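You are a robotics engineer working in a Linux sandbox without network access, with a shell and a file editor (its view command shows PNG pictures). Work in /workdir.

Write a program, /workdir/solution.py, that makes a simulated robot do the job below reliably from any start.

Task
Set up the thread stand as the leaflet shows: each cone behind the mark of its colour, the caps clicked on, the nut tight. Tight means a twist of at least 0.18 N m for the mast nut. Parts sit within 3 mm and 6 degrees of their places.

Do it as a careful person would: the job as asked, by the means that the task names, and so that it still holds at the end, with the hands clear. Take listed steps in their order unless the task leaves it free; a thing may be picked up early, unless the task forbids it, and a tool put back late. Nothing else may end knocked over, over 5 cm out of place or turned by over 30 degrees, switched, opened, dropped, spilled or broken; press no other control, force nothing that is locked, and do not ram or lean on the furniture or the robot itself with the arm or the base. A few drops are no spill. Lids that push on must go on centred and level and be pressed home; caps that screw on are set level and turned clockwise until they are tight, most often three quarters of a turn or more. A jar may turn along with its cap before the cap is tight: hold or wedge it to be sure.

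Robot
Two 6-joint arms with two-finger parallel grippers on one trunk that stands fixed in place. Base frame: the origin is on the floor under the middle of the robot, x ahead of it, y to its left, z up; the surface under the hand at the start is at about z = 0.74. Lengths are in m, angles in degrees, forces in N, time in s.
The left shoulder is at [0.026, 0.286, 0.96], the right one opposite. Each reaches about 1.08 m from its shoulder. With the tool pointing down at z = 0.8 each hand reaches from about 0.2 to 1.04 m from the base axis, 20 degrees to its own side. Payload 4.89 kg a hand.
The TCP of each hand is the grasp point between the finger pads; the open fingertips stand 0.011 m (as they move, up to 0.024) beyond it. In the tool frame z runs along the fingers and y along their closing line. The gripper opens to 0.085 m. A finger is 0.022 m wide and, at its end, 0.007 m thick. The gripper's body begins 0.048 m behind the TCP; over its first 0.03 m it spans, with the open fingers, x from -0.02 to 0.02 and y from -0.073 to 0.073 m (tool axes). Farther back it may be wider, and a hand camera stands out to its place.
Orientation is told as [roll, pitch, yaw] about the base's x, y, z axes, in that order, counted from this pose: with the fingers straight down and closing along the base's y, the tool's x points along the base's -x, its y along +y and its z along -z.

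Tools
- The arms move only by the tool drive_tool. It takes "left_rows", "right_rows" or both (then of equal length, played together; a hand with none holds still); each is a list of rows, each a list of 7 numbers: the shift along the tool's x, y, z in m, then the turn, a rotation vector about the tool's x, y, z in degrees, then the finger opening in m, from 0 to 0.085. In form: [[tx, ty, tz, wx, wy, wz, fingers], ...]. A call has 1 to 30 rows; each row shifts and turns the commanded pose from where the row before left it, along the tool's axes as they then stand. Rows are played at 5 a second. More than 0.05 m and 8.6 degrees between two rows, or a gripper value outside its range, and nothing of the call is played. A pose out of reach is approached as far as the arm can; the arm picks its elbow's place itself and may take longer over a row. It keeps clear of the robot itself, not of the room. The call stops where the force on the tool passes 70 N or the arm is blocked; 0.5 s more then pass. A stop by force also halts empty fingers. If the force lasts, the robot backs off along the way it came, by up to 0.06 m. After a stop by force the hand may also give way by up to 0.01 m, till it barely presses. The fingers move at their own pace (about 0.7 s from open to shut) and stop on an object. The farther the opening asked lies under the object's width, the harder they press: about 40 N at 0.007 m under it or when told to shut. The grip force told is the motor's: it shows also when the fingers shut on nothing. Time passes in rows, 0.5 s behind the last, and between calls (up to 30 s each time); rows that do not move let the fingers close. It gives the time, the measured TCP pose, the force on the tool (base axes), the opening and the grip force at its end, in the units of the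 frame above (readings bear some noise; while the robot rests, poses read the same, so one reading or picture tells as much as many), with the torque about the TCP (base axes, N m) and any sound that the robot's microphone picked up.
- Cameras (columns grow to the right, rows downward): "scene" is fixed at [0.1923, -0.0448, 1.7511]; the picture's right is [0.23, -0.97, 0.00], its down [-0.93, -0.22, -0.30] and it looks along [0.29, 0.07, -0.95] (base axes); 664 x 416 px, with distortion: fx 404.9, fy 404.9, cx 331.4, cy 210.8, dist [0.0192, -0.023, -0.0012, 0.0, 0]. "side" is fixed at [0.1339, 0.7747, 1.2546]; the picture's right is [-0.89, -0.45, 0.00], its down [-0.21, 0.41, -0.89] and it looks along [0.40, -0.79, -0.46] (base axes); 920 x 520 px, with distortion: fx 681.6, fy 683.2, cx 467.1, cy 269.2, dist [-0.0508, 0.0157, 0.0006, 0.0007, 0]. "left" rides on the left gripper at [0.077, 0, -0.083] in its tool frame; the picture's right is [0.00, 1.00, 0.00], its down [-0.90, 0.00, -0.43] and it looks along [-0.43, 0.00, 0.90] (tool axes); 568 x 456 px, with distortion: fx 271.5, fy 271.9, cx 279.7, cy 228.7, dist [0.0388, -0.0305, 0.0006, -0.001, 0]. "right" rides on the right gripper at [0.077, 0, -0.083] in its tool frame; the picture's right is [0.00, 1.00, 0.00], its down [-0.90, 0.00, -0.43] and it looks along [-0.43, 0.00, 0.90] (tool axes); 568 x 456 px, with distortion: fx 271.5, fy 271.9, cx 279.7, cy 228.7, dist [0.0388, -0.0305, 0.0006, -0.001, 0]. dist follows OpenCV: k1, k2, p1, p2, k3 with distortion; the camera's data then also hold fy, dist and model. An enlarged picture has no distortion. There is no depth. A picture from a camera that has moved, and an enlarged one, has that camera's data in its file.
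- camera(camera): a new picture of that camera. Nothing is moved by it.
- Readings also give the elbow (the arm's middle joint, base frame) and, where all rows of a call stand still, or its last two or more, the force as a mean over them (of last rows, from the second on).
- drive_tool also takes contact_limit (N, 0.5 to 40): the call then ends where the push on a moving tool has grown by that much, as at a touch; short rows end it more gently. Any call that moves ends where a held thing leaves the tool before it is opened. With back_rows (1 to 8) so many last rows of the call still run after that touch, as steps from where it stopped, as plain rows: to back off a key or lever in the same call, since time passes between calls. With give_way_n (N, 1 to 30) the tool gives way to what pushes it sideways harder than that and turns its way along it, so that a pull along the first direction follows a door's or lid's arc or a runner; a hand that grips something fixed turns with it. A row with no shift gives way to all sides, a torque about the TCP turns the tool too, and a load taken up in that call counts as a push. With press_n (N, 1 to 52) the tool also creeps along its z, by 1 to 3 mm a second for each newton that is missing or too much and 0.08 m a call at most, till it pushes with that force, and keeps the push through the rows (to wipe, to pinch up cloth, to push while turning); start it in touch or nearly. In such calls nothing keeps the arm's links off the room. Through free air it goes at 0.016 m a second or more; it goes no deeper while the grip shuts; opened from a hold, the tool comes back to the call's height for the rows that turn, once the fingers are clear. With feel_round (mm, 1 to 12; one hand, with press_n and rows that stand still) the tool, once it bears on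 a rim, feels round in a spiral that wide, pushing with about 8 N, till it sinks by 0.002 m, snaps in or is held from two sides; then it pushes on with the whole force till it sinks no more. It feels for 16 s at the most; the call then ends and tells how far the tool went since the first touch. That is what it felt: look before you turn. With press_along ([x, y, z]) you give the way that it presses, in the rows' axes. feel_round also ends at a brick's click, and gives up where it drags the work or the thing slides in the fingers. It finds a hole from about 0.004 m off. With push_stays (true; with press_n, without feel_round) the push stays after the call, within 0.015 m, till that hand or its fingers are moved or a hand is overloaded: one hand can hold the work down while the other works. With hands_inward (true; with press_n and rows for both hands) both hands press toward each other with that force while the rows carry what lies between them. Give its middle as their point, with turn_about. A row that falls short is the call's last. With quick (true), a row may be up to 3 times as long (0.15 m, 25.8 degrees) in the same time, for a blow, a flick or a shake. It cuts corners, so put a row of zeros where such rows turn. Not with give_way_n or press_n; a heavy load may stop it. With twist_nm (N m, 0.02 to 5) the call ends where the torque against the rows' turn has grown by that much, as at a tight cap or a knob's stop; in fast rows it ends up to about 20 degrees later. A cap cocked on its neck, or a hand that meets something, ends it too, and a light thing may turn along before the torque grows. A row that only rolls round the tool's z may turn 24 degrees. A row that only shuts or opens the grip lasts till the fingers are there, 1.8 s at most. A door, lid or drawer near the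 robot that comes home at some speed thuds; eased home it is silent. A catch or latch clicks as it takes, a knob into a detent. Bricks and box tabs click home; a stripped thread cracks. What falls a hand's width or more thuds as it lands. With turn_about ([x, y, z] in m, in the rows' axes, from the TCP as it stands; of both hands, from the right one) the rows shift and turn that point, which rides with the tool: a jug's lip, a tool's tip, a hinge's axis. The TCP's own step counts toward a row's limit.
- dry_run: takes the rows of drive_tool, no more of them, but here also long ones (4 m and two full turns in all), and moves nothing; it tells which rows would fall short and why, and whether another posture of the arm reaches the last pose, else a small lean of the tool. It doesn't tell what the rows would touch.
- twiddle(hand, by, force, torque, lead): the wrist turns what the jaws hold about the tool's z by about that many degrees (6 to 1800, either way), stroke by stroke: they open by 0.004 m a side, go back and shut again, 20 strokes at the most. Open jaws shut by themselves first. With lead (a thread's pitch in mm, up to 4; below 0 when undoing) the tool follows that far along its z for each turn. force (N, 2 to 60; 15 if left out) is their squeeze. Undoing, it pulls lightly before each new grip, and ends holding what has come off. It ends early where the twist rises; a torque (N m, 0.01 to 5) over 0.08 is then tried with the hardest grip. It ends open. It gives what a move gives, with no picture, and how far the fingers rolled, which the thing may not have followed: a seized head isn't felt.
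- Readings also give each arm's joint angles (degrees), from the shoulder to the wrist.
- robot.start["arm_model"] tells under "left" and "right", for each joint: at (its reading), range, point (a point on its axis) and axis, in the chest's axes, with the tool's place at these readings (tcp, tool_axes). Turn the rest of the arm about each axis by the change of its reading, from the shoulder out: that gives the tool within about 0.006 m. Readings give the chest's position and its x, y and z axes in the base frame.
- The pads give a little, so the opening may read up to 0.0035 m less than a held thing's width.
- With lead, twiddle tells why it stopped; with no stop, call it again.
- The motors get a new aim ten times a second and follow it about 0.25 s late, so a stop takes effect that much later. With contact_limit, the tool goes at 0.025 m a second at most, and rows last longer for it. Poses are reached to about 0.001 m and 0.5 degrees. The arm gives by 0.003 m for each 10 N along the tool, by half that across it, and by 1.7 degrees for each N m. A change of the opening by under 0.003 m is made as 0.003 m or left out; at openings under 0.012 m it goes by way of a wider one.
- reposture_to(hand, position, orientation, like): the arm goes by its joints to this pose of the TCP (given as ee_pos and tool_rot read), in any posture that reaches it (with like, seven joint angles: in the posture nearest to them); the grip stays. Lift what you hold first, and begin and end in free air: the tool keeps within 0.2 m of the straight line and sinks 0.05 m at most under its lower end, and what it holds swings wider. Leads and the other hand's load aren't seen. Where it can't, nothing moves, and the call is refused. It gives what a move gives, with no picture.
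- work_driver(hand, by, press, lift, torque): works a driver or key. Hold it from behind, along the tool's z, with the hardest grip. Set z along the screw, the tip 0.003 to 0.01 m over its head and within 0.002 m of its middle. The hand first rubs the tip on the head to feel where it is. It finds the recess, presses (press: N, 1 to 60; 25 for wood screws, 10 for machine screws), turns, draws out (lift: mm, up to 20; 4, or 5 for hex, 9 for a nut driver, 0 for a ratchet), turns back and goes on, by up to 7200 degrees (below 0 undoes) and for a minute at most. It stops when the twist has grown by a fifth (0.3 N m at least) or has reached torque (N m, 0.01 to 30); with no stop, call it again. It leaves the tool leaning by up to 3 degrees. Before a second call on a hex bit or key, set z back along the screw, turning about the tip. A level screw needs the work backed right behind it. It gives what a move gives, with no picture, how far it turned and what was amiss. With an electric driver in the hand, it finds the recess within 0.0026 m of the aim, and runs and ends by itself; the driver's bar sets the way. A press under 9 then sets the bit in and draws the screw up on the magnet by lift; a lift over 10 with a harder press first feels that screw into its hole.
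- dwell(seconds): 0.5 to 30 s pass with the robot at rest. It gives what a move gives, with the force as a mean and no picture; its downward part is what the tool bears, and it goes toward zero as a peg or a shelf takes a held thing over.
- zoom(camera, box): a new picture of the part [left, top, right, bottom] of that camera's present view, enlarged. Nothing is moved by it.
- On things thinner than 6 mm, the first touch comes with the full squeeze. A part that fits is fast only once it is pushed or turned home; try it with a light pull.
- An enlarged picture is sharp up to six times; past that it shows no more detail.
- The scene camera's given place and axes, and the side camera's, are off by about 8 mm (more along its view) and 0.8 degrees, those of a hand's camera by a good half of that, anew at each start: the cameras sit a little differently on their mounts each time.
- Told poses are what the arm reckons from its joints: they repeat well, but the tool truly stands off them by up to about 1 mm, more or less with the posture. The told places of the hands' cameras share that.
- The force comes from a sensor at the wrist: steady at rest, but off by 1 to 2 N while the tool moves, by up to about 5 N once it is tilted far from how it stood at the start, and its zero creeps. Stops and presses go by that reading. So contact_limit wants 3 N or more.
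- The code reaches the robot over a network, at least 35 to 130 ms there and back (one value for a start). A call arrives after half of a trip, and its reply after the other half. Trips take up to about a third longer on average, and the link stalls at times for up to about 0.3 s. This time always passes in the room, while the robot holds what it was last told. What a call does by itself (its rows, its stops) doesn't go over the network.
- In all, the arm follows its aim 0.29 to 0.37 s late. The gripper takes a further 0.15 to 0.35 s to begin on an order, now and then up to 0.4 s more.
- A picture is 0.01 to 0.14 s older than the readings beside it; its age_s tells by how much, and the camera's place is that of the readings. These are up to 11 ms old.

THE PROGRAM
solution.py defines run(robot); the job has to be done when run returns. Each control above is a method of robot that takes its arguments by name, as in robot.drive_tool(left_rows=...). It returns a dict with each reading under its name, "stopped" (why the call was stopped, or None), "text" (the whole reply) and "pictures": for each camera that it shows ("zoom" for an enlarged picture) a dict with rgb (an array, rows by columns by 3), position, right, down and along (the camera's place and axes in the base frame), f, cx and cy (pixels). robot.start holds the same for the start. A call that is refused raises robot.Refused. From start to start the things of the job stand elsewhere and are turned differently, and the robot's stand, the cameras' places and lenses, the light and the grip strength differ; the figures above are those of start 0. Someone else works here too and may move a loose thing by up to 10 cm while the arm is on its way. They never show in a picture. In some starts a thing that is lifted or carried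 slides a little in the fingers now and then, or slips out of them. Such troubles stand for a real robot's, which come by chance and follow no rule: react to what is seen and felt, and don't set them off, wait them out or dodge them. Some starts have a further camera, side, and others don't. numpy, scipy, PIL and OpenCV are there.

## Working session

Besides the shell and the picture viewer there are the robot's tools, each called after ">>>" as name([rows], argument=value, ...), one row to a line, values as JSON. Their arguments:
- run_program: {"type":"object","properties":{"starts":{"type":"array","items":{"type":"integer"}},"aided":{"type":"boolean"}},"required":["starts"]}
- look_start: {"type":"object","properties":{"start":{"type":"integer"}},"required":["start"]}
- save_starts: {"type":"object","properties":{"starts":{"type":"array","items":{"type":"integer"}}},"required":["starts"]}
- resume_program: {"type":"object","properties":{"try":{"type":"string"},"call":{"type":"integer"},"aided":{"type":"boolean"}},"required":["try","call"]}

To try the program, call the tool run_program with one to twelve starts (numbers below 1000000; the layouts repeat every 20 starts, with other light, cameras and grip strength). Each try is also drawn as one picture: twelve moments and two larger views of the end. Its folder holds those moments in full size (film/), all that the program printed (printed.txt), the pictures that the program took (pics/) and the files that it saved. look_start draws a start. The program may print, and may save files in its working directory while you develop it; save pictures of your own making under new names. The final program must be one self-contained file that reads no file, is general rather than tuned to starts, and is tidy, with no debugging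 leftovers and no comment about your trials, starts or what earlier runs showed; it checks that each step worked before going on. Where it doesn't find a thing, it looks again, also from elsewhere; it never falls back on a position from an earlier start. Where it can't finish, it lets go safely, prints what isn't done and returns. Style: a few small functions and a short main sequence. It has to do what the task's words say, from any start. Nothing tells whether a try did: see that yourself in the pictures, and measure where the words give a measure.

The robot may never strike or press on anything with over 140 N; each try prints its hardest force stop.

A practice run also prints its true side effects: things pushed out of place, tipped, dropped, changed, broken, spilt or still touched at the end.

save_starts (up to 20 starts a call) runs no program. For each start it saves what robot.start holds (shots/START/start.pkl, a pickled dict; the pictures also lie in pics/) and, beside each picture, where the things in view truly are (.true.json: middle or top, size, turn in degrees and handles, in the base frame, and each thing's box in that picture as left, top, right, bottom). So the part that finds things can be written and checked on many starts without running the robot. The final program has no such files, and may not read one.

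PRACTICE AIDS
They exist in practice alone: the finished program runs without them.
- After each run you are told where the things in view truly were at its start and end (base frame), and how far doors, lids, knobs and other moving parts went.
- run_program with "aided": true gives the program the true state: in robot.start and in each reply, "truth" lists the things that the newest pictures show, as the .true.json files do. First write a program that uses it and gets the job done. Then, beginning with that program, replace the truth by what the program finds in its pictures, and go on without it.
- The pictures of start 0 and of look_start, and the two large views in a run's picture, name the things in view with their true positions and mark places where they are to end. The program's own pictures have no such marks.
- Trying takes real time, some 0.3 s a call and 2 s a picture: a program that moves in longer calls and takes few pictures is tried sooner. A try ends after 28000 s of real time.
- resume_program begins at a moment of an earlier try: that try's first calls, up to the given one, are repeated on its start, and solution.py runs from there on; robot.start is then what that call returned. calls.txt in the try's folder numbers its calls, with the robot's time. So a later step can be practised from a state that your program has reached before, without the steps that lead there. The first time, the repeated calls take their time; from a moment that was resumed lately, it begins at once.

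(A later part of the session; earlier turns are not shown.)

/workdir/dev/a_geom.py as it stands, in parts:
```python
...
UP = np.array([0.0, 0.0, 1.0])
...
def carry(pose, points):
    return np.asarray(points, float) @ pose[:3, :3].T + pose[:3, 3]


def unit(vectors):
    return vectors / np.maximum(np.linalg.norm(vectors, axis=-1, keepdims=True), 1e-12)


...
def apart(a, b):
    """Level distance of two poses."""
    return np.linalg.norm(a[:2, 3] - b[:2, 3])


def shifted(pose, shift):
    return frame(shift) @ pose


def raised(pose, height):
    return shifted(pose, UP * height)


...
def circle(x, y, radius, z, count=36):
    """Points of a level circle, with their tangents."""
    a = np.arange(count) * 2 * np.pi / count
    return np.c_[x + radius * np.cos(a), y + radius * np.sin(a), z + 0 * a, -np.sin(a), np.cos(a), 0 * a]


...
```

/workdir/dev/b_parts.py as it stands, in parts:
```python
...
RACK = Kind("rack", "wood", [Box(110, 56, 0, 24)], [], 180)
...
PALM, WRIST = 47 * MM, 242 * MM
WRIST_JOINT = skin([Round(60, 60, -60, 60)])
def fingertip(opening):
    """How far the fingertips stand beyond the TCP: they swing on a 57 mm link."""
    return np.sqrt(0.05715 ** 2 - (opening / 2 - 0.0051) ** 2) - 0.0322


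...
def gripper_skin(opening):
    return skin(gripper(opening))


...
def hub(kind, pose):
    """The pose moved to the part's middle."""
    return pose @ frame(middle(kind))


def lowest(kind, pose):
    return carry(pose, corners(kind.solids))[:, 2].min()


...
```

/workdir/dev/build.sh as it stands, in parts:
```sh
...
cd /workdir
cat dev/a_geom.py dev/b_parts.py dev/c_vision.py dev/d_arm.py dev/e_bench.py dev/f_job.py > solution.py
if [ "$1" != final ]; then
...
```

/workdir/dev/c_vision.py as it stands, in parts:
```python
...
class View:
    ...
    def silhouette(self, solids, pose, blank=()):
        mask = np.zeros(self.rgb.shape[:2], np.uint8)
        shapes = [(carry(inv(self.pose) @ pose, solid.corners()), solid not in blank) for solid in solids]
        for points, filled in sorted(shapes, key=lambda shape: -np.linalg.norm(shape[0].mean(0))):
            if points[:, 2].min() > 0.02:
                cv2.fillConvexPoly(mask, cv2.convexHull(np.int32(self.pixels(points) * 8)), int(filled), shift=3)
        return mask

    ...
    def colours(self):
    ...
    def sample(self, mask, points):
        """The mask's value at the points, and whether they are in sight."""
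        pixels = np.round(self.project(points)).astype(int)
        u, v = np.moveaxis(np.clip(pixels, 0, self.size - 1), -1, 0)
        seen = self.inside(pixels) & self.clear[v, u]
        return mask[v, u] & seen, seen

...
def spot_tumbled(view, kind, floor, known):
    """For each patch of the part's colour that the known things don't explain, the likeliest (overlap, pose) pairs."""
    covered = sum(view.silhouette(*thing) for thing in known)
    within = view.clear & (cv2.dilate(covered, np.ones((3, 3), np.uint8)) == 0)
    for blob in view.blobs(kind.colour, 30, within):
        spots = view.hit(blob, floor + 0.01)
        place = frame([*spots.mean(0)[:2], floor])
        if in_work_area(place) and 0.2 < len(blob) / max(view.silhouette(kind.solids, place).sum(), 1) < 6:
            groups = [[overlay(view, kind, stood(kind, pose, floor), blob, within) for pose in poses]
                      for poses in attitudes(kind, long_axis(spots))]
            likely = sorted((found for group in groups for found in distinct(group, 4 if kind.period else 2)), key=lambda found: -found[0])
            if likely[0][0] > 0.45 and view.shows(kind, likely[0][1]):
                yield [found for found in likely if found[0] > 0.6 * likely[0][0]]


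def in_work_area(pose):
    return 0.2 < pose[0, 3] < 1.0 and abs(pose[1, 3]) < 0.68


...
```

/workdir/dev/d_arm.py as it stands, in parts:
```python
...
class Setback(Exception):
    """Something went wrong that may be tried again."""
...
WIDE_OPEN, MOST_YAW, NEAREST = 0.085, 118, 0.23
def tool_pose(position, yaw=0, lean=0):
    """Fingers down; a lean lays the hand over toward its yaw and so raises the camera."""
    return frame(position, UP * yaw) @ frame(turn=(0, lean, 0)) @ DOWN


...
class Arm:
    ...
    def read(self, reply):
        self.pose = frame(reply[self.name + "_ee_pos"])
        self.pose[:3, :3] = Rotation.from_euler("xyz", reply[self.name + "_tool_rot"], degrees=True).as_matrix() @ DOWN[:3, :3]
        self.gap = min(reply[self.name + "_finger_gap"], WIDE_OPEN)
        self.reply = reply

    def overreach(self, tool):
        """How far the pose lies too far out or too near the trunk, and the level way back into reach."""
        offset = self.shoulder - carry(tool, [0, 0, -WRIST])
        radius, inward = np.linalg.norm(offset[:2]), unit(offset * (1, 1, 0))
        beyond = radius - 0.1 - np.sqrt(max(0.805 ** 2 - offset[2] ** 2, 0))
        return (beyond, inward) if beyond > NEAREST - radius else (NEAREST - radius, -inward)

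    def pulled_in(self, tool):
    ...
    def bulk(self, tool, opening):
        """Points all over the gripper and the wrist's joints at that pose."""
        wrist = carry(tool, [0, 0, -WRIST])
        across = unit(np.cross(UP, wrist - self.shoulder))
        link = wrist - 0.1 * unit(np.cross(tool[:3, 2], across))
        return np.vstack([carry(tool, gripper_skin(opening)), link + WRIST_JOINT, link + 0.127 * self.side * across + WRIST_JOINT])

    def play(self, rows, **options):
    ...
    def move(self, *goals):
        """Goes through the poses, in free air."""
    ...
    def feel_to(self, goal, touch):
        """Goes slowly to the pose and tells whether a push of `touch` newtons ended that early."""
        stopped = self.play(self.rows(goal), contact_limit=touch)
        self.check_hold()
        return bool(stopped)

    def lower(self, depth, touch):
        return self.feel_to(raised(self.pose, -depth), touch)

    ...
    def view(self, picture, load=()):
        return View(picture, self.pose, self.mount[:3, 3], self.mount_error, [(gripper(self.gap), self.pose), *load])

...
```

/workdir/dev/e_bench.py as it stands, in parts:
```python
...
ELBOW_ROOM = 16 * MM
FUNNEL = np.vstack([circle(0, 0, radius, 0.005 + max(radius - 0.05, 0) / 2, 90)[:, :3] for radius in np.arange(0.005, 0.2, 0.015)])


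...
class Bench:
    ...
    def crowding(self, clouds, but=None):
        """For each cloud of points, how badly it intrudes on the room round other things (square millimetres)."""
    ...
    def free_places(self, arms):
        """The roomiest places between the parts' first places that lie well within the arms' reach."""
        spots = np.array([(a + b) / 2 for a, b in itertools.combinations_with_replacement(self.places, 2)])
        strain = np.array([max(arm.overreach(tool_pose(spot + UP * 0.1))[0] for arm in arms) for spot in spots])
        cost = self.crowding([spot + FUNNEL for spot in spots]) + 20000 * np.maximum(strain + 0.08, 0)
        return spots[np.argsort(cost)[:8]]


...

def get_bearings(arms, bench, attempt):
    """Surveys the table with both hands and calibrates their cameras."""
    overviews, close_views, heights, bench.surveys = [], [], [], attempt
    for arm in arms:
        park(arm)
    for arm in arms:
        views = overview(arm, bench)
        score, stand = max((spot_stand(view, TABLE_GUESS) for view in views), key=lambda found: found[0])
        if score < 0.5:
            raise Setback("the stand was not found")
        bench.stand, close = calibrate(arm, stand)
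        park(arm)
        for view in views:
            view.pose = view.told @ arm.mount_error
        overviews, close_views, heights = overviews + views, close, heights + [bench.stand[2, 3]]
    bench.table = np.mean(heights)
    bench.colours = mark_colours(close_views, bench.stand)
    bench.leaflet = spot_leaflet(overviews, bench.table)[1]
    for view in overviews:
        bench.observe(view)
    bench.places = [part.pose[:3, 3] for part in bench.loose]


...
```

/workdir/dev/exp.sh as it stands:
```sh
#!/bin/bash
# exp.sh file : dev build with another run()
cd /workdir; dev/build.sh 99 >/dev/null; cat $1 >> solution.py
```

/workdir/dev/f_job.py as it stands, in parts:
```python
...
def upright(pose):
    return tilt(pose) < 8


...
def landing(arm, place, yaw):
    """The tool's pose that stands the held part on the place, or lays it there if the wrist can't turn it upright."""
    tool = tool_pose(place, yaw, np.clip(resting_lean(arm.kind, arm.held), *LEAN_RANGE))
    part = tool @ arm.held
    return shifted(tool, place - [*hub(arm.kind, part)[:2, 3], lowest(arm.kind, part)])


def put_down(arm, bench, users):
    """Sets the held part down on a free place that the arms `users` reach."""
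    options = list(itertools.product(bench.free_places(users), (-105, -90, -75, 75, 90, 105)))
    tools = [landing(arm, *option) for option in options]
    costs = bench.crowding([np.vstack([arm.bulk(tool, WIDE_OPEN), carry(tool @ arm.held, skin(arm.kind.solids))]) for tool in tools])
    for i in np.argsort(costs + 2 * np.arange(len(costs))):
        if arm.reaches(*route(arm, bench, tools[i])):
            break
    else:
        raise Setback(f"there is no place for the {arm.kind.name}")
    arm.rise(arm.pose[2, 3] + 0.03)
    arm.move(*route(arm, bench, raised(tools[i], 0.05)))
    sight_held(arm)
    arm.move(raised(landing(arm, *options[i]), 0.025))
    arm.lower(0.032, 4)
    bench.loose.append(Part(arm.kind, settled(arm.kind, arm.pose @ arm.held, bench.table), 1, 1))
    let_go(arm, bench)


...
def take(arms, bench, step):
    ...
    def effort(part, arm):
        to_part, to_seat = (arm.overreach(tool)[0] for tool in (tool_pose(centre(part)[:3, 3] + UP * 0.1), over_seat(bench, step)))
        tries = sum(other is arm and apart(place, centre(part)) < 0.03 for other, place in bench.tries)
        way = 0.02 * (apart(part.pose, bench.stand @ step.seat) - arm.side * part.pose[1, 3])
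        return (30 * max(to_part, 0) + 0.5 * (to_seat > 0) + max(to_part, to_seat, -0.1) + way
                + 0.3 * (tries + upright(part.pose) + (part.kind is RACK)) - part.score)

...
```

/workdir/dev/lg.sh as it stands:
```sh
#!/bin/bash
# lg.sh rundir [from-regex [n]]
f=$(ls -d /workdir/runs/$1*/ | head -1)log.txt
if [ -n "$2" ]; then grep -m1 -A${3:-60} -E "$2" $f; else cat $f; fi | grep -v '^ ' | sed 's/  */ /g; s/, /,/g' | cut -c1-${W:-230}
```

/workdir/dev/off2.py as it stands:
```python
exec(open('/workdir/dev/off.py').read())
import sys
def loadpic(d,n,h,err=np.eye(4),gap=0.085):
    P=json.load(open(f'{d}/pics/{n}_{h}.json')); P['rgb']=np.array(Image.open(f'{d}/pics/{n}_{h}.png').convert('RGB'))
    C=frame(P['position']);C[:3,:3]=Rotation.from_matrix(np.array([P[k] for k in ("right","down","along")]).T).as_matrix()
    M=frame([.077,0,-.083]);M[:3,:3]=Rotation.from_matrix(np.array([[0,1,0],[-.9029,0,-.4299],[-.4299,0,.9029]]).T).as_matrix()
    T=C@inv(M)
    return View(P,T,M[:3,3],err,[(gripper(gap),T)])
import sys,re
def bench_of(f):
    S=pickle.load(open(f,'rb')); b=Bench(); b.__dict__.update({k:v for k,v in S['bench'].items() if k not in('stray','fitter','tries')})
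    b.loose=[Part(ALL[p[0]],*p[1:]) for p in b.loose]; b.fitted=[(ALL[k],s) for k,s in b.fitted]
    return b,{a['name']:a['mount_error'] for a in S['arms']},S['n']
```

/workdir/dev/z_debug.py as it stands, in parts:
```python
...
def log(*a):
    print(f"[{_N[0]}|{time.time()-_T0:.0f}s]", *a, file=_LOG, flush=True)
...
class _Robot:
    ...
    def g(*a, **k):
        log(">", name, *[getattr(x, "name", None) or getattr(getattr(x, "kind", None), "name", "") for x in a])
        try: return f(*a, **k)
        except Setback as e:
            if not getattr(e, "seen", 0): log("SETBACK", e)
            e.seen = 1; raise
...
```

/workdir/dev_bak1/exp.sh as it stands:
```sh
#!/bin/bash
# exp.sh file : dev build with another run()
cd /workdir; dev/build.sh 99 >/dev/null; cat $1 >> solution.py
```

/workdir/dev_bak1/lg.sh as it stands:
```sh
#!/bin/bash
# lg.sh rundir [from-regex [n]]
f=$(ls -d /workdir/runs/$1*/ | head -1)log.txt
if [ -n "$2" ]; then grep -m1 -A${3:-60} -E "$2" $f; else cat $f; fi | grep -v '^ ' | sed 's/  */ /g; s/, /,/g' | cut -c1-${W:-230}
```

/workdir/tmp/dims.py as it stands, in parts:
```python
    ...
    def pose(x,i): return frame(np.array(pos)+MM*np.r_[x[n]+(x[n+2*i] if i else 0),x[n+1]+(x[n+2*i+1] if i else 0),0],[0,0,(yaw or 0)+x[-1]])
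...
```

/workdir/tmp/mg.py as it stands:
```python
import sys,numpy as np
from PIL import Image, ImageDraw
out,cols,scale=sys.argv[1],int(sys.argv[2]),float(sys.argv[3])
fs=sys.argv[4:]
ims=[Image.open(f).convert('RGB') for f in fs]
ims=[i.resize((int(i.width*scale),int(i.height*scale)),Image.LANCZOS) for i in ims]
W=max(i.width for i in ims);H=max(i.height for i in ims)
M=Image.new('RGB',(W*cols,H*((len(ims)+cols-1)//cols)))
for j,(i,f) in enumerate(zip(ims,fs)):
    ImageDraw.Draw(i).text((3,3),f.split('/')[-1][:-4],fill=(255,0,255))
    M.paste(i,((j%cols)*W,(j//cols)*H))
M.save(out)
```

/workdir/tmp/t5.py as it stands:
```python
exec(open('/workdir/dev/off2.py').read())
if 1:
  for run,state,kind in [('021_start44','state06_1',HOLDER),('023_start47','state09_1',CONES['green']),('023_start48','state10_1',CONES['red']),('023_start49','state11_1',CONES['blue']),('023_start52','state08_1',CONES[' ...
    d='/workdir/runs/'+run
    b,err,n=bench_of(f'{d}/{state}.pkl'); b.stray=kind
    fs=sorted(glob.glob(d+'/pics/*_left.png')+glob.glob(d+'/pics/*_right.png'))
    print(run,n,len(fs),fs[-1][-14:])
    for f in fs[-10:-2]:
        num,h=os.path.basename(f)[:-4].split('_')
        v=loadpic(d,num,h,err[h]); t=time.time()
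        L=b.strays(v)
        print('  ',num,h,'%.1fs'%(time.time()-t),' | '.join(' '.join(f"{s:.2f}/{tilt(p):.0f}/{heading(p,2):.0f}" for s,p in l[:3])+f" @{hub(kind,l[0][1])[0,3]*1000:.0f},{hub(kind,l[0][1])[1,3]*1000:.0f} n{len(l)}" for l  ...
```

```bash
cd /workdir && W=190 dev/lg.sh 024_start0 | grep -v -E "hyp |drive|off goal" | head -70
```

```text
[14|12s] > calibrate left 
[36|39s] > calibrate right 
[48|64s] ==== STEP 4 holder try 0 loose: red84,26 hol55,34 hol65,43 cus42,-28 cap50,-29 cap51,-36 cap52,-21 cap58,-27 rac66,-28 nut73,-31 yel72,19 gre63,19 blu64,28 cus49,6 cus51,14 gui71,-7
[48|64s] > take holder
[48|64s] > pick left holder holder
[51|71s] fit holder share 0.72 (540.6,241.1,741.3|[-0. -0. 0.]) d (0.1,0.1,0.9|[-0. -0. 0.])
[51|71s] measured holder 1 hub [540.6 241.1 759.3] tilt 0.0 head 91.2 TRUE {'name': 'cone holder','centre': [0.54,0.241,0.758],'size': [0.036,0.036,0.036],'yaw': 50.0,'tilt': 0,'foot_top_z':
[52|72s] grip [0. 0. 0.04] 0.6s
[54|74s] fit holder share 0.84 (540.3,240.7,741.7|[-0. 0. -0.]) d (-0.3,-0.4,0.4|[0. 0. 0.])
[54|74s] measured holder 1 hub [540.3 240.7 759.7] tilt 0.0 head 52.8 TRUE {'name': 'cone holder','centre': [0.54,0.241,0.758],'size': [0.036,0.036,0.036],'yaw': 50.0,'tilt': 0,'foot_top_z':
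[58|79s] DROP holder (526.3,263.2,911.3|[ 0. -165.2 0.1])
[59|80s] PRINT Setback: the holder was let fall
[61|81s] ==== STEP 4 holder try 1 loose: hol65,43 cus42,-28 cap50,-29 cap51,-36 cap52,-21 cap58,-27 rac66,-28 nut73,-31 cus49,6 gui71,-7 hol43,-10 yel72,18 gre63,18 red85,26 blu64,28 cus44,2
[61|81s] > search holder
[87|124s] > take holder
[87|124s] > pick right holder holder
[91|132s] fit holder share 0.81 (532.4,242.3,758.8|[ 47.1 85.9 -43.1]) d (-1.0,-0.2,-1.6|[-1.5 -0.8 0. ])
[91|133s] measured holder 9 hub [542. 227.3 757.6] tilt 94.7 head -57.4 TRUE {'name': 'cone holder','centre': [0.542,0.227,0.756],'size': [0.036,0.036,0.036],'yaw': -139.0,'tilt': 95,'foot_t
[92|133s] grip [-57.39 0. 0.05] 0.5s
[94|135s] fit holder share 0.9 (532.2,242.1,759.2|[ 47.1 86. -43.1]) d (-0.1,-0.3,0.1|[-0.1 0.1 -0. ])
[94|135s] fit holder share 0.91 (532.2,242.1,759.2|[ 47.1 86. -43.1]) d (0.0,-0.0,0.0|[-0. 0. -0.])
[94|135s] measured holder 1 hub [541.9 227. 757.6] tilt 94.9 head -57.3 TRUE {'name': 'cone holder','centre': [0.542,0.227,0.756],'size': [0.036,0.036,0.036],'yaw': -139.0,'tilt': 95,'foot_t
[97|138s] > put_down right 
[101|144s] fit holder share 0.82 (438.7,90.5,807.2|[ 84.9 65. -77.2]) d (0.3,-0.0,0.4|[ 0.2 0.1 -0. ])
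[101|144s] fit holder share 0.83 (438.7,90.5,807.7|[ 85.8 65.6 -76.6]) d (-0.2,-0.1,0.3|[ 0.2 1.1 -0. ])
[101|144s] fit holder share 0.84 (438.6,90.4,807.5|[ 85.6 65.7 -76.8]) d (-0.1,-0.1,0.4|[ 0.1 1. -0.2])
[105|148s] > take holder
[107|151s] > pick left holder holder
[110|159s] fit holder share 0.8 (445.4,85.6,757.9|[ 91.2 58.9 -83.6]) d (-0.3,0.5,0.5|[ 1.1 -0.6 0.1])
[110|160s] measured holder 9 hub [438.2 68.9 756.9] tilt 95.0 head -115.0 TRUE {'name': 'cone holder','centre': [0.438,0.069,0.756],'size': [0.036,0.036,0.036],'yaw': -44.0,'tilt': 95,'foot_
[111|161s] grip [ 65.05 -40. 0.05] 0.7s
[113|164s] fit holder share 0.86 (445.3,84.1,758.6|[ 91.9 58.7 -83.8]) d (-0.2,0.1,1.2|[ 0. 0.3 -0. ])
[113|164s] fit holder share 0.86 (445.3,84.1,758.6|[ 92. 58.7 -83.8]) d (-0.1,-0.0,0.0|[-0. 0.1 -0. ])
[113|164s] measured holder 1 hub [437.8 67.8 756.9] tilt 95.4 head -114.9 TRUE {'name': 'cone holder','centre': [0.438,0.069,0.756],'size': [0.036,0.036,0.036],'yaw': -44.0,'tilt': 95,'foot_
[116|167s] > put_down left 
[120|173s] fit holder share 0.85 (434.9,72.3,790.4|[ -0. -0.2 105.3]) d (-0.0,-0.3,0.0|[ 0.3 -0.1 0. ])
[120|173s] fit holder share 0.84 (434.9,72.3,790.3|[ 0. -0.1 105.2]) d (-0.0,-0.3,0.0|[ 0.3 -0.1 -0.1])
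[120|174s] fit holder share 0.83 (434.8,72.3,790.3|[ 0.1 0. 104.8]) d (-0.0,-0.2,-0.0|[ 0.4 -0. -0.5])
[124|178s] > take holder
[126|180s] > pick right holder holder
[129|188s] fit holder share 0.74 (433.9,71.1,741.0|[0. 0. 0.]) d (-1.5,0.1,0.6|[0. 0. 0.])
[129|189s] measured holder 9 hub [433.9 71.1 759. ] tilt 0.0 head -50.8 TRUE {'name': 'cone holder','centre': [0.434,0.071,0.758],'size': [0.036,0.036,0.036],'yaw': 90.0,'tilt': 0,'foot_top_
[130|190s] grip [-0.1 0. 0.04] 0.8s
[132|192s] fit holder share 0.89 (434.0,71.2,741.2|[0. 0. 0.]) d (0.1,0.1,0.2|[ 0. 0. -0.])
[132|192s] measured holder 1 hub [434. 71.2 759.2] tilt 0.1 head -45.6 TRUE {'name': 'cone holder','centre': [0.434,0.071,0.758],'size': [0.036,0.036,0.036],'yaw': 90.0,'tilt': 0,'foot_top_z
[137|196s] fit holder share 0.86 (434.3,70.6,882.3|[ 0.2 0.6 -0.1]) d (-0.0,0.1,0.1|[ 0.1 0.2 -0. ])
[137|196s] fit holder share 0.87 (434.3,70.7,882.4|[ 0.2 0.6 -0.1]) d (-0.1,0.2,0.1|[ 0.1 0.3 -0. ])
[137|196s] fit holder share 0.88 (434.3,70.6,882.3|[ 0.2 0.6 -0.1]) d (0.0,0.2,0.0|[0.1 0.2 0. ])
[137|196s] RECOVERED holder held (0.1,0.1,48.0|[ 0. -179.5 0.1]) TRUE {'name': 'cone holder','centre': [0.435,0.071,0.899],'size': [0.036,0.036,0.036],'yaw': 90.0,'tilt': 0,'foot_top_z': [0.
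[137|196s] > put_down right 
[141|201s] fit holder share 0.8 (434.6,72.1,790.6|[ 0.1 -0.1 -105. ]) d (-0.3,-0.2,-0.1|[-0. 0. -0.])
[141|202s] fit holder share 0.78 (434.6,72.2,790.6|[ 0.2 -0. -105. ]) d (-0.3,-0.2,-0.0|[-0. 0. -0.])
[141|202s] fit holder share 0.81 (434.6,72.2,790.6|[ 0.2 -0.1 -105. ]) d (-0.3,-0.2,-0.0|[-0. 0. -0.])
[145|205s] ==== STEP 8 yellow cone try 0 loose: red84,26 cus42,-28 cap50,-29 cap51,-36 cap52,-21 cap58,-27 rac66,-28 nut73,-31 yel72,18 gui71,-7 gre63,18 blu64,28 cus44,24 hol65,43 hol55,34 
[145|205s] > take yellow cone
[147|208s] > pick left yellow cone yellow cone
[150|212s] fit yellow cone share 0.85 (717.9,183.7,740.7|[0. 0.1 0. ]) d (-2.2,0.0,0.3|[0. 0.1 0. ])
[150|212s] measured yellow cone 1 hub [717.9 183.6 783.2] tilt 0.1 head -28.6 TRUE {'name': 'thread cone','centre': [0.718,0.184,0.782],'size': [0.053,0.053,0.085],'yaw': 179.0,'tilt': 0,'fo
[151|212s] grip [0.2 0. 0.06] 0.6s
[153|214s] fit yellow cone share 0.8 (717.9,183.8,740.8|[ 0.1 0.1 -0. ]) d (-0.0,0.1,0.1|[ 0. 0. -0.])
[153|214s] measured yellow cone 1 hub [717.9 183.8 783.3] tilt 0.1 head -36.4 TRUE {'name': 'thread cone','centre': [0.718,0.184,0.782],'size': [0.053,0.053,0.085],'yaw': 179.0,'tilt': 0,'fo
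[159|219s] PRINT Setback: the left arm was held up
[162|222s] PRINT Setback: the left arm was held up
[164|223s] ==== STEP 8 yellow cone try 2 loose: cus42,-28 cap50,-29 cap51,-36 cap52,-21 cap58,-27 rac66,-28 nut73,-31 gui71,-7 gre63,18 cus44,24 hol65,43 hol55,34 cus49,6 cus51,14 hol43,-10 
[166|225s] fit yellow cone share 0.66 (664.5,159.1,906.2|[-0.5 44.4 0.4]) d (-1.0,-0.2,0.0|[-0.1 0.7 0. ])
[166|225s] fit yellow cone share 0.8 (665.9,159.5,904.2|[-0.3 43.1 0.3]) d (1.4,0.2,-0.4|[ 0.2 -0.6 0. ])
[166|225s] fit yellow cone share 0.63 (664.4,159.1,906.2|[-0.6 44.5 0.4]) d (-1.0,-0.2,0.1|[-0.1 0.8 -0. ])
[166|225s] RECOVERED yellow cone held (-1.2,0.2,75.7|[ 0. 179.5 -0.3]) TRUE {'name': 'thread cone','centre': [0.694,0.16,0.935],'size': [0.053,0.053,0.085],'yaw': 178.0,'tilt': 43,'foot_top_
[166|225s] > put_down left 
[170|227s] SETBACK the left arm was held up
```

```bash
cd /workdir && grep -A28 -m1 "^\[153|.*measured" runs/024_start0/log.txt | grep -v -E " fit |measured|RECOV" | sed 's/  */ /g; s/, /,/g' | cut -c1-420; echo; W=170 dev/lg.sh 024_start26 | grep -E "STEP|SETB|grip|DROP|RECOV|dry|GAVE|> " | cut -c1-150
```

```text
[154|214s] drive l 3 t 278.8 [0.7181,0.183,0.8555] [0.4,0.1,0.2] F [-0.3,0.2,-0.1] gap 0.0552 0.0 Tq [-0.02,-0.05,0.0] 
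[154|214s] off goal [ 0.1 -0.7 -0.3] [ 0.4 0.1 -0. ]
[155|215s] drive l 1 {'contact_limit': 5} t 281.1 [0.7182,0.1841,0.816] [-0.1,0.0,0.2] F [-0.3,0.5,0.7] gap 0.0552 0.0 Tq [-0.06,-0.04,0.01] 
[156|216s] drive l 1 t 282.7 [0.7181,0.1841,0.816] [-0.1,0.0,0.2] F [-0.4,0.6,0.9] gap 0.042 31.0 Tq [-0.08,-0.03,0.01] 
[157|218s] drive l 15 t 285.7 [0.7213,0.1599,0.9573] [-0.1,42.4,0.2] F [-1.1,3.1,-1.2] gap 0.042 31.6 Tq [-0.28,-0.1,0.32] left hand out of reach,approached as far as the arm can: row 11 (row 11: joint 3 at its end (1 is at the shoulder); short by 0.006 m and 7.0 degrees)
[158|219s] drive l 4 t 286.6 [0.7216,0.1602,0.9458] [-0.4,43.4,0.0] F [-1.4,3.1,-0.8] gap 0.042 31.1 Tq [-0.27,-0.18,0.32] left hand out of reach,approached as far as the arm can: row 1 (row 1: joint 3 at its end (1 is at the shoulder); short by 0.029 m and 3.0 degrees)
[159|219s] drive l 4 t 287.6 [0.7217,0.1587,0.9338] [-0.2,44.3,0.2] F [-1.8,2.8,-1.5] gap 0.042 31.6 Tq [-0.23,-0.15,0.3] left hand out of reach,approached as far as the arm can: row 1 (row 1: joint 3 at its end (1 is at the shoulder); short by 0.023 m and 2.0 degrees)
[159|219s] PRINT Setback: the left arm was held up
[160|220s] drive l 3 t 288.5 [0.72,0.1599,0.9419] [-0.2,44.1,0.2] F [-1.9,2.9,-1.7] gap 0.042 31.3 Tq [-0.24,-0.13,0.3] left hand out of reach,approached as far as the arm can: row 1 (row 1: joint 3 at its end (1 is at the shoulder); short by 0.018 m and 0.0 degrees)
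[161|221s] drive l 3 t 289.5 [0.7189,0.1596,0.9498] [-0.3,43.8,0.2] F [-2.0,2.5,-1.7] gap 0.042 30.9 Tq [-0.2,-0.14,0.24] left hand out of reach,approached as far as the arm can: row 1 (row 1: joint 3 at its end (1 is at the shoulder); short by 0.01 m and 0.0 degrees)
[162|222s] drive l 3 t 290.5 [0.7183,0.1595,0.9517] [-0.3,43.8,0.2] F [-1.5,2.6,-2.1] gap 0.042 31.0 Tq [-0.22,-0.06,0.25] left hand out of reach,approached as far as the arm can: row 1 (row 1: joint 3 at its end (1 is at the shoulder); short by 0.008 m and 1.0 degrees)
[162|222s] PRINT Setback: the left arm was held up
[163|222s] drive l 3 t 292.0 [0.7172,0.16,0.9598] [-0.4,43.6,0.2] F [-1.2,2.6,-1.8] gap 0.042 31.4 Tq [-0.21,-0.06,0.26] 
[163|222s] off goal [-1.1 0.5 -0. ] [-0.1 -0.2 0.1]
[164|223s] drive r 3 t 293.3 [0.4199,-0.4796,1.101] [-0.1,0.3,-0.1] F [0.0,-0.1,0.3] gap 0.0851 0.0 Tq [0.0,-0.01,0.0] 
[164|223s] ==== STEP 8 yellow cone try 2 loose: cus42,-28 cap50,-29 cap51,-36 cap52,-21 cap58,-27 rac66,-28 nut73,-31 gui71,-7 gre63,18 cus44,24 hol65,43 hol55,34 cus49,6 cus51,14 hol43,-10 hol44,7 red84,26 blu64,28
[165|224s] drive l 3 t 294.9 [0.7172,0.16,0.9598] [-0.4,43.6,0.2] F [-1.5,2.7,-1.8] gap 0.042 31.1 Tq [-0.22,-0.09,0.28] 
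[166|225s] > put_down left 
[168|226s] drive l 3 t 296.4 [0.7172,0.16,0.9598] [-0.4,43.6,0.2] F [-1.4,2.5,-1.6] gap 0.042 30.7 Tq [-0.21,-0.09,0.26] left hand out of reach,approached as far as the arm can: row 1 (row 1: joint 3 at its end (1 is at the shoulder); short by 0.03 m and 0.0 degrees)
[169|227s] drive l 3 t 297.4 [0.7151,0.1605,0.9696] [-0.9,43.3,-0.1] F [-1.1,2.8,-1.4] gap 0.042 30.5 Tq [-0.23,-0.09,0.28] left hand out of reach,approached as far as the arm can: row 1 (row 1: joint 3 at its end (1 is at the shoulder); short by 0.021 m and 0.0 degrees)
[170|227s] drive l 3 t 298.4 [0.7143,0.1604,0.9722] [-0.9,43.3,-0.1] F [-1.0,2.7,-2.0] gap 0.042 31.3 Tq [-0.22,-0.03,0.28] left hand out of reach,approached as far as the arm can: row 1 (row 1: joint 3 at its end (1 is at the shoulder); short by 0.017 m and 1.0 degrees)
[170|227s] SETBACK the left arm was held up
[170|227s] PRINT Setback: the left arm was held up
[171|228s] drive l 3 t 299.7 [0.7143,0.1604,0.9721] [-0.9,43.3,-0.1] F [-0.8,2.6,-1.7] gap 0.042 31.6 Tq [-0.2,-0.02,0.27] 

[14|12s] > calibrate left 
[36|40s] > calibrate right 
[48|64s] ==== STEP 4 holder try 0 loose: hol57,30 hol75,24 cus30,-45 cap32,-36 cap34,-27 cap40,-28 cap43,-38 rac51,-35 cus59,-18 nut67,-28 cus60,-0 ye
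[48|64s] > take holder
[48|64s] > pick left holder holder
[52|71s] grip [-0.2 0. 0.04] 0.6s
[58|78s] DROP holder (435.6,220.1,885.8|[ 0.3 144.9 0.1])
[61|81s] ==== STEP 4 holder try 1 loose: hol75,24 cus30,-45 cap32,-36 cap34,-27 cap40,-28 cap43,-38 rac51,-35 cus59,-18 nut67,-28 cus60,-0 yel63,10 gu
[61|81s] > search holder
[87|123s] > take holder
[87|123s] > pick left holder holder
[91|132s] dry left hand would fall short: row 3,4 (row 3: the arm would meet the robot's body; short by 0.079 m and 0.0 degrees; another posture of th
[92|132s] grip [-1.68 0. 0.05] 0.7s
[97|136s] > put_down left 
[100|139s] SETBACK the holder left the fingers
[102|140s] ==== STEP 4 holder try 2 loose: cus30,-45 cap32,-36 cap34,-27 cap40,-28 cap43,-38 cus59,-18 rac52,-35 nut67,-28 red60,21 cus60,-0 hol76,24 
[102|140s] > search holder
[128|186s] > take holder
[128|186s] > pick left holder holder
[132|194s] grip [-15. 0. 0.04] 0.9s
[139|201s] RECOVERED holder held (-0.2,0.1,49.0|[ -0. -179.6 0. ]) TRUE {'name': 'cone holder','centre': [0.569,0.304,0.898],'size': [0.036,0.036,0.03
[139|201s] > put_down left 
[147|211s] ==== STEP 8 yellow cone try 0 loose: cus30,-45 cap32,-36 cap34,-27 cap40,-28 rac51,-35 cus59,-18 cap43,-38 nut67,-28 yel63,11 blu49,23 cus6
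[147|211s] > take yellow cone
[147|211s] > pick left yellow cone yellow cone
[152|216s] grip [-0.1 0. 0.06] 0.6s
[158|223s] DROP yellow cone (646.9,101.2,909.8|[ 0.3 145.1 -0.3])
[161|226s] ==== STEP 8 yellow cone try 1 loose: cus30,-45 cap32,-36 cap34,-27 cap40,-28 rac51,-35 cus59,-18 cap43,-38 nut67,-28 blu49,23 gre44,14 cus3
[161|226s] > search yellow cone
[187|262s] > take yellow cone
[187|262s] > pick left yellow cone yellow cone
[191|268s] grip [ 2.5 20. 0.07] 0.5s
[196|273s] > put_down left 
[204|286s] > take yellow cone
[206|289s] > pick right yellow cone yellow cone
[209|293s] SETBACK no yellow cone where it seemed to be
[211|294s] ==== STEP 8 yellow cone try 2 loose: hol50,36 hol76,24 cus30,-45 hol31,-25 cap32,-36 cap34,-27 cap40,-28 cap43,-38 rac51,-35 nut67,-28 cus5
[211|294s] > search yellow cone
[237|326s] > take yellow cone
[237|326s] SETBACK no yellow cone was found
[239|327s] ==== STEP 8 yellow cone try 3 loose: hol30,27 hol50,36 hol75,24 cus30,-45 hol31,-25 cap32,-36 cap34,-27 cap40,-28 cap43,-38 rac51,-35 nut67
[239|327s] > search yellow cone
[263|357s] > take yellow cone
[263|357s] SETBACK no yellow cone was found
[265|358s] ==== STEP 8 yellow cone try 4 loose: hol49,36 hol76,24 cus30,-45 hol31,-25 cap32,-36 cap34,-27 cap40,-28 cus59,-18 cap43,-38 rac51,-35 nut6
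[265|358s] > search yellow cone
[289|387s] > take yellow cone
[289|387s] SETBACK no yellow cone was found
[291|388s] ==== STEP 8 yellow cone try 5 loose: cus30,-45 hol31,-25 cap32,-36 cap34,-27 cap40,-28 cap43,-38 cus59,-18 rac52,-35 nut67,-28 red59,21 cus
[291|388s] GAVE UP yellow cone ine 1488,in persist
[291|388s] ==== STEP 12 cap try 0 loose: cus30,-45 hol31,-25 cap32,-36 cap34,-27 cap40,-28 cap43,-38 cus59,-18 rac52,-35 nut67,-28 red59,21 cus60,-0 h
[291|388s] > take cap
[291|388s] > pick right cap cap
[295|392s] grip [0. 0. 0.03] 0.6s
[301|399s] DROP cap (399.2,-282.0,834.5|[ 0.1 -130.1 -0.2])
[304|402s] ==== STEP 12 cap try 1 loose: cus59,-18 rac52,-35 nut67,-28 red59,21 cus60,-0 hol75,24 gre44,14 blu49,22 cus37,16 hol30,27 hol50,36 gui31,-
[304|402s] > search cap
[330|442s] > take cap
[330|442s] > pick right cap cap
[334|451s] SETBACK no cap where it seemed to be
[336|452s] ==== STEP 12 cap try 2 loose: hol30,27 cap34,-27 hol50,36 cap23,13L hol75,24 cus31,-45 cap32,-36 cap44,-38 cus59,-18 rac52,-35 nut67,-28 cu
[336|452s] > search cap
[362|491s] > take cap
[362|491s] > pick right cap cap
[366|500s] grip [-29.8 0. 0.03] 0.8s
[373|506s] RECOVERED cap held (-0.4,0.1,29.9|[ 0. 179.9 0.1]) TRUE {'name': 'mast rod','centre': [0.516,-0.385,0.802],'size': [0.022,0.018,0.116],'yaw
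[373|506s] > put_down right 
```

```bash
cd /workdir && awk '/^\[91\|/,/^\[100\|/' runs/024_start26/log.txt | grep -v -E "hyp|off goal" | sed 's/  */ /g; s/, /,/g' | cut -c1-260; echo; awk '/^\[190\|/,/^\[209\|/' runs/024_start26/log.txt | grep -v -E "hyp|off goal" | sed 's/  */ /g; s/, /,/g' | cut -c1-260; ls runs/024_start26/*.jpg | tr '\n' ' ' | sed 's/runs.024_start26.//g'
```

```text
[91|132s] dry left hand would fall short: row 3,4 (row 3: the arm would meet the robot's body; short by 0.079 m and 0.0 degrees; another posture of the arm reaches
[92|132s] grip [-1.68 0. 0.05] 0.7s
[93|133s] drive l 7 t 159.0 [0.3736,0.389,0.8164] [0.0,0.1,-1.5] F [-0.2,-0.3,-0.2] gap 0.0473 0.0 Tq [0.04,-0.05,0.01] 
[94|134s] fit holder share 0.84 (388.3,389.5,759.4|[-132.3 2.1 120.5]) d (-0.9,-0.3,0.5|[-0. 0. -0.])
[94|134s] fit holder share 0.85 (388.2,389.5,759.6|[-132.4 2. 120.5]) d (-0.2,-0.0,0.0|[-0. 0. -0.])
[94|134s] measured holder 1 hub [370.3 390. 757.9] tilt 95.4 head 178.4 TRUE {'name': 'cone holder','centre': [0.371,0.39,0.756],'size': [0.036,0.036,0.036],'yaw': -96.0,'tilt': 95,'foot_top_z': [0.729,0.783]}
[95|135s] drive l 3 t 160.5 [0.3735,0.3904,0.8069] [0.0,0.1,-1.5] F [-0.4,-0.3,-0.5] gap 0.0473 0.1 Tq [0.06,-0.09,-0.02] 
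[96|136s] drive l 1 {'contact_limit': 5} t 162.3 [0.3732,0.39,0.7775] [0.1,-0.3,-1.5] F [-0.7,-0.2,-0.2] gap 0.0473 0.1 Tq [0.04,-0.12,-0.01] 
[97|136s] drive l 1 t 163.8 [0.3733,0.39,0.7776] [0.1,-0.3,-1.5] F [-0.4,-0.1,0.5] gap 0.0345 27.9 Tq [0.04,-0.09,0.0] 
[97|136s] > put_down left 
[99|138s] drive l 3 t 165.3 [0.3729,0.39,0.8072] [0.1,-0.3,-1.5] F [-0.2,-0.3,-0.7] gap 0.0345 28.0 Tq [0.07,-0.04,-0.02] 
[100|139s] drive l 25 t 166.8 [0.3719,0.377,0.9295] [0.1,0.1,-3.5] F [0.0,0.3,-0.1] gap 0.0173 0.1 Tq [-0.04,-0.02,-0.03] STOP stopped in row 5 (left hand): the held thing left the tool; the commanded pose is now the measured one

[190|267s] fit yellow cone share 0.85 (611.0,59.6,766.7|[ 132.3 2.8 -119.6]) d (0.3,0.1,-0.2|[-0.1 -0.4 -0. ])
[190|267s] fit yellow cone share 0.86 (611.0,59.6,766.7|[ 132.3 2.9 -119.6]) d (0.0,-0.0,-0.0|[-0. 0. -0.])
[190|267s] measured yellow cone 7 hub [568.8 57.8 762.4] tilt 95.8 head -177.5 TRUE {'name': 'thread cone','centre': [0.569,0.058,0.763],'size': [0.053,0.053,0.085],'yaw': 64.0,'tilt': 96,'foot_top_z': [0.727,0.798]}
[191|268s] grip [ 2.5 20. 0.07] 0.5s
[192|269s] drive l 8 t 324.6 [0.5877,0.059,0.8427] [-0.1,20.1,2.5] F [-0.3,-1.1,-1.4] gap 0.0648 0.0 Tq [0.19,0.03,-0.06] 
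[193|270s] fit yellow cone share 0.89 (611.6,60.2,766.0|[ 132.1 3. -119.6]) d (0.8,-0.6,-0.5|[-0.1 -0. 0. ])
[193|270s] fit yellow cone share 0.87 (611.7,60.3,765.7|[ 132.1 3. -119.6]) d (0.3,-0.0,-0.1|[-0. -0. -0.])
[193|270s] measured yellow cone 1 hub [569.4 58.3 761.4] tilt 95.7 head -177.4 TRUE {'name': 'thread cone','centre': [0.569,0.058,0.763],'size': [0.053,0.053,0.085],'yaw': 64.0,'tilt': 96,'foot_top_z': [0.727,0.798]}
[194|271s] drive l 3 t 326.1 [0.5869,0.0585,0.8323] [-0.1,20.1,2.5] F [-0.6,-1.1,-1.4] gap 0.0648 0.1 Tq [0.17,-0.02,-0.07] 
[195|272s] drive l 2 {'contact_limit': 5} t 329.0 [0.5661,0.0586,0.7792] [-0.1,20.1,2.5] F [-0.3,-1.0,-1.6] gap 0.0648 0.0 Tq [0.15,0.03,-0.06] 
[196|273s] drive l 1 t 330.9 [0.5652,0.0587,0.7793] [-0.1,20.1,2.5] F [0.0,-1.4,-1.5] gap 0.0435 24.3 Tq [0.2,0.08,-0.09] 
[196|273s] > put_down left 
[198|275s] drive l 3 t 332.5 [0.5655,0.0583,0.8091] [-0.1,20.1,2.5] F [-0.3,-1.0,-2.4] gap 0.0435 24.1 Tq [0.15,0.06,-0.1] 
[199|280s] drive l 28 t 338.7 [0.3028,-0.083,0.8295] [0.0,19.5,-104.7] F [-0.6,-0.8,0.6] gap 0.0435 24.2 Tq [0.11,-0.07,-0.02] 
[200|281s] fit yellow cone share 0.89 (291.2,-127.9,816.5|[-85.5 -65.7 -76.5]) d (0.2,0.2,0.3|[-0.3 -0.1 -0. ])
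[200|281s] fit yellow cone share 0.92 (290.9,-127.8,818.3|[-85.9 -66.1 -76.6]) d (2.0,-0.1,0.1|[-0.6 -0.6 -0.4])
[200|281s] fit yellow cone share 0.87 (290.9,-127.8,817.9|[-85.8 -66.6 -76.9]) d (1.6,-0.1,0.1|[-0.6 -0.7 -0.9])
[201|282s] drive l 3 t 340.2 [0.3017,-0.0833,0.8054] [-0.3,19.9,-105.3] F [-0.8,-0.4,0.4] gap 0.0435 25.0 Tq [0.04,-0.12,-0.02] 
[202|284s] drive l 1 {'contact_limit': 4} t 341.9 [0.302,-0.0832,0.7882] [-0.3,20.0,-105.3] F [-0.7,-0.4,0.3] gap 0.0432 24.3 Tq [0.06,-0.07,-0.04] STOP stopped in row 1 (left hand): the force on the tool changed by as much as was asked; the commanded pose now
[203|285s] drive l 1 t 343.1 [0.3019,-0.0832,0.7884] [-0.3,20.0,-105.3] F [-0.9,-0.4,0.6] gap 0.0553 0.0 Tq [0.06,-0.09,-0.03] 
[204|286s] drive l 5 t 344.8 [0.3015,-0.083,0.9224] [-0.3,19.9,-105.2] F [-0.8,-0.7,0.5] gap 0.0553 0.1 Tq [0.1,-0.1,-0.06] heard: thud,thud
[204|286s] > take yellow cone
[205|287s] drive l 5 t 346.4 [0.3006,-0.0821,1.0502] [-0.3,19.9,-105.2] F [-0.6,-0.7,0.5] gap 0.0553 0.1 Tq [0.08,-0.08,-0.05] 
[206|289s] drive l 16 t 350.3 [0.4191,0.4798,1.0997] [-0.1,-0.3,0.1] F [-0.7,-1.1,-0.6] gap 0.0853 0.0 Tq [0.18,-0.13,-0.02] 
[206|289s] > pick right yellow cone yellow cone
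[207|291s] drive r 16 t 354.2 [0.3004,-0.0873,0.9305] [0.3,0.0,74.4] F [-0.4,0.4,0.1] gap 0.0853 0.0 Tq [-0.05,-0.07,0.02] 
[209|293s] fit yellow cone share 0.23 (293.3,-130.5,764.6|[-77.4 -68.3 -73.5]) d (-2.6,3.9,-1.4|[ 7.7 2.5 -1.4])
f051hol.jpg f054hol.jpg f090hol.jpg f094hol.jpg f131hol.jpg f134hol.jpg f139hol.jpg f143hol.jpg f151con.jpg f154con.jpg f190con.jpg f193con.jpg f200con.jpg f209con.jpg f294cap.jpg f297cap.jpg f334cap.jpg f365cap.jpg f368cap.jpg f373cap.jpg f377cap.jpg 
```

```bash
cd /workdir && awk '/^\[333\|/,/^\[334\|.*SETB/' runs/024_start26/log.txt | cut -c1-100 | tail -22; ls runs/024_start26/pics | awk -F_ '$1>=340 && $1<=390' | grep png | tr '\n' ' '; grep -n "^33[0-4]" runs/024_start26/calls.txt | cut -c1-120
```

```text
350_left.png 352_left.png 354_left.png 356_left.png 358_left.png 363_right.png 365_right.png 367_right.png 369_right.png 371_right.png 377_right.png 378_zoom.png 384_left.png 386_left.png 388_left.png 390_left.png 330:330 545.0 s drive_tool
331:331 548.9 s drive_tool
332:332 550.2 s drive_tool
333:333 550.2 s camera
334:334 554.7 s zoom
```

```bash
cd /workdir && grep -E "^\[33[34]\|" runs/024_start26/log.txt | cut -c1-100 | head -30; python3 tmp/mg.py tmp/m.png 3 0.8 runs/024_start26/pics/377_right.png runs/024_start26/f334cap.jpg runs/024_start26/f365cap.jpg
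```

```text
[334|451s] fit cap share 0.35 (210.8,-127.2,756.9|[-42.5  90.7  37.6]) d (2.0,3.8,-11.5|[-6.2 -0.4 -
[334|451s] fit cap share 0.32 (210.8,-127.2,756.7|[-42.4  90.9  37.4]) d (0.2,0.0,0.0|[0.2 0.2 0. ])
[334|451s] SETBACK no cap where it seemed to be
[334|451s] PRINT Setback: no cap where it seemed to be
```

View /workdir/tmp/m.png

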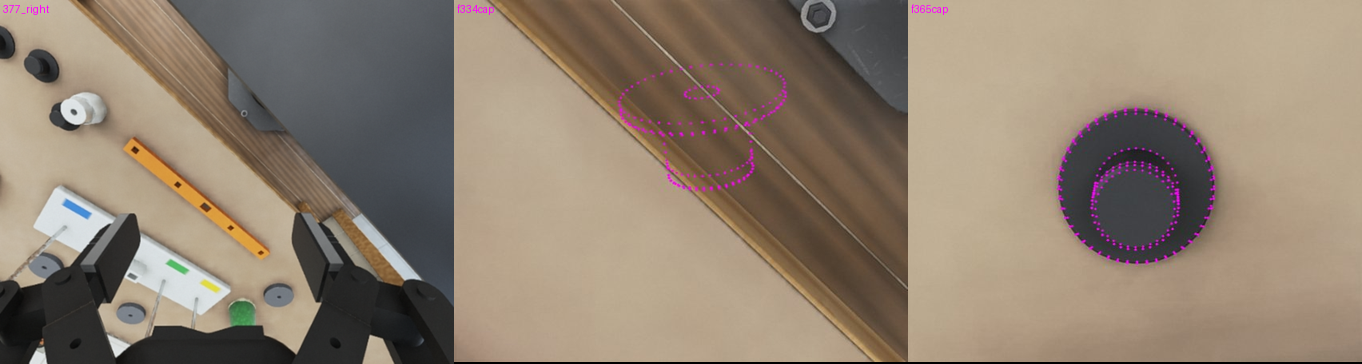

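```bash
cd /workdir && cat > tmp/ed.py <<'EOF'
def sub(path, old, new, count=1):
    path = '/workdir/dev/' + {'a':'a_geom','b':'b_parts','c':'c_vision','d':'d_arm','e':'e_bench','f':'f_job','z':'z_debug'}.get(path, path) + '.py'
    s = open(path).read()
    assert s.count(old) >= 1, (path, old)
    open(path, 'w').write(s.replace(old, new, count))
EOF
python3 - <<'EOF'
exec(open('/workdir/tmp/ed.py').read())
sub('d', '''    def overreach(self, tool):
        """How far the pose lies too far out or too near the trunk, and the level way back into reach."""
        offset = self.shoulder - carry(tool, [0, 0, -WRIST])
        radius, inward = np.linalg.norm(offset[:2]), unit(offset * (1, 1, 0))
        beyond = radius - 0.1 - np.sqrt(max(0.805 ** 2 - offset[2] ** 2, 0))
        return (beyond, inward) if beyond > NEAREST - radius else (NEAREST - radius, -inward)
''', '''    def wrist_joints(self, tool):
        """Where the wrist's three joints would lie, from the hand inward."""
        last = carry(tool, [0, 0, -WRIST])
        across = unit(np.cross(UP, last - self.shoulder))
        second = last - 0.1 * unit(np.cross(tool[:3, 2], across))
        return last, second, second + 0.127 * self.side * across

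    def overreach(self, tool):
        """How far the pose lies too far out or too near the trunk, and the level way back into reach."""
        last, second, _ = np.array(self.wrist_joints(tool)) - self.shoulder
        beyond = np.linalg.norm(second[:2]) - np.sqrt(max(0.805 ** 2 - second[2] ** 2, 0))
        within, outward = NEAREST - np.linalg.norm(last[:2]), unit(last * (1, 1, 0))
        return (beyond, -outward) if beyond > within else (within, outward)
''')
sub('d', '''        wrist = carry(tool, [0, 0, -WRIST])
        across = unit(np.cross(UP, wrist - self.shoulder))
        link = wrist - 0.1 * unit(np.cross(tool[:3, 2], across))
        return np.vstack([carry(tool, gripper_skin(opening)), link + WRIST_JOINT, link + 0.127 * self.side * across + WRIST_JOINT])
''', '''        return np.vstack([carry(tool, gripper_skin(opening))] + [joint + WRIST_JOINT for joint in self.wrist_joints(tool)[1:]])
''')
sub('e', '''FUNNEL = np.vstack([circle(0, 0, radius, 0.005 + max(radius - 0.05, 0) / 2, 90)[:, :3] for radius in np.arange(0.005, 0.2, 0.015)])
''', '''FOOTPRINT = np.vstack([circle(0, 0, radius, 0.005)[:, :3] for radius in np.arange(0.005, 0.06, 0.01)])
FUNNEL = np.vstack([circle(0, 0, radius, radius / 2 - 0.025, 90)[:, :3] for radius in np.arange(0.06, 0.2, 0.015)])
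''')
sub('e', '''        """The roomiest places between the parts' first places that lie well within the arms' reach."""
        spots = np.array([(a + b) / 2 for a, b in itertools.combinations_with_replacement(self.places, 2)])
        strain = np.array([max(arm.overreach(tool_pose(spot + UP * 0.1))[0] for arm in arms) for spot in spots])
        cost = self.crowding([spot + FUNNEL for spot in spots]) + 20000 * np.maximum(strain + 0.08, 0)
        return spots[np.argsort(cost)[:8]]
''', '''        """The roomiest places near the hands that lie well within the arms' reach."""
        tools = [tool_pose(place + UP * 0.1) for place in self.places]
        strain = np.array([max(arm.overreach(tool)[0] for arm in arms) for tool in tools])
        way = np.array([min(apart(arm.pose, tool) for arm in arms) for tool in tools])
        near, around = (self.crowding([place + points for place in self.places]) for points in (FOOTPRINT, FUNNEL))
        return self.places[np.argsort(30 * near + around + 20000 * np.maximum(strain + 0.08, 0) + 100 * way)[:8]]
''')
sub('e', '''    bench.places = [part.pose[:3, 3] for part in bench.loose]
''', '''    bench.places = grid_within([pose[:3, 3] for pose in (bench.stand, *(part.pose for part in bench.loose))], bench.table)
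''')
sub('e', '''def get_bearings(''', '''def grid_within(points, z):
    """Places that are surely on the table, since things stand on all sides of them."""
    (near, right, _), (far, left, _) = np.min(points, axis=0), np.max(points, axis=0)
    return np.array([(x, y, z) for x in np.linspace(near + 0.06, far - 0.05, 14) for y in np.linspace(right, left, 30)])


def get_bearings(''')
sub('f', '''    part = tool @ arm.held
    return shifted(tool, place - [*hub(arm.kind, part)[:2, 3], lowest(arm.kind, part)])
''', '''    part, tips = tool @ arm.held, carry(tool, [[x, 0, fingertip(arm.gap)] for x in (-0.011, 0.011)])
    return shifted(tool, place - [*hub(arm.kind, part)[:2, 3], min(lowest(arm.kind, part), *tips[:, 2])])
''')
sub('f', '''    arm.move(raised(landing(arm, *options[i]), 0.025))
    arm.lower(0.032, 4)
''', '''    tool = landing(arm, *options[i])
    arm.move(raised(tool, 0.025))
    arm.feel_to(raised(tool, -0.007), 4)
    if arm.pose[2, 3] > tool[2, 3] + 0.006:
        bench.places = bench.places[np.linalg.norm(bench.places - options[i][0], axis=1) > 0.05]
        raise Setback(f"something lies under the {arm.kind.name}")
''')
sub('f', "+ 0.3 * (tries + upright(part.pose) + (part.kind is RACK)) - part.score)", "+ 0.3 * (tries + (part.kind is RACK)) + 0.2 * upright(part.pose) - part.score)")
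sub('c', '''        if in_work_area(place) and 0.2 < len(blob) / max(view.silhouette(kind.solids, place).sum(), 1) < 6:
''', '''        if in_work_area(place) and on_table(view, place) and 0.2 < len(blob) / max(view.silhouette(kind.solids, place).sum(), 1) < 6:
''')
sub('c', '''def in_work_area(''', '''def on_table(view, pose):
    bare, seen = view.sample(view.colours["table"], carry(pose, circle(0, 0, 0.05, 0)[:, :3]))
    return bare.sum() > 0.3 * seen.sum()


def in_work_area(''')
EOF
python3 tmp/t5.py 2>&1 | cut -c1-160 | awk 'NF>3 || /start/' | wc -l
(echo "SEED=0; KINDS=[4,8,9,12]"; cat dev/e10.py) > tmp/e.py && dev/exp.sh tmp/e.py
cat > dev/dr.sh <<'EOF'
#!/bin/bash
# dr.sh runprefix : drill summary
for d in /workdir/runs/$1*/; do echo "== $(basename $d)"; grep -E "STEP.*try 0|SETBACK|\] grip|RECOV|GAVE|Error|measured.* [2-9] hub|measured.* [0-9][0-9] hub" $d/log.txt | sed -E 's/^\[([0-9]+)\|[0-9]+s\]/\1/; s/==== STEP ([0-9]+ [a-z]+).*/\n \1:/; s/ try 0.*//; s/measured [a-z ]+ [0-9]+ hub .*\] tilt ([0-9.]+) head [-0-9.]+.*/t\1/; s/grip \[ *([-0-9.]+) +([-0-9.]+) .*/g(\1,\2)/; s/RECOVERED.*/OK/; s/SETBACK/!!/; s/^[0-9]+ (t|g|OK)/\1/' | tr '\n' ' ' | sed -E 's/ +([0-9]+) +([0-9]+ [a-z]+:)/\n\1 \2/g' | cut -c1-${W:-330}; echo; done
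EOF
chmod +x dev/dr.sh
```

```text
33
```

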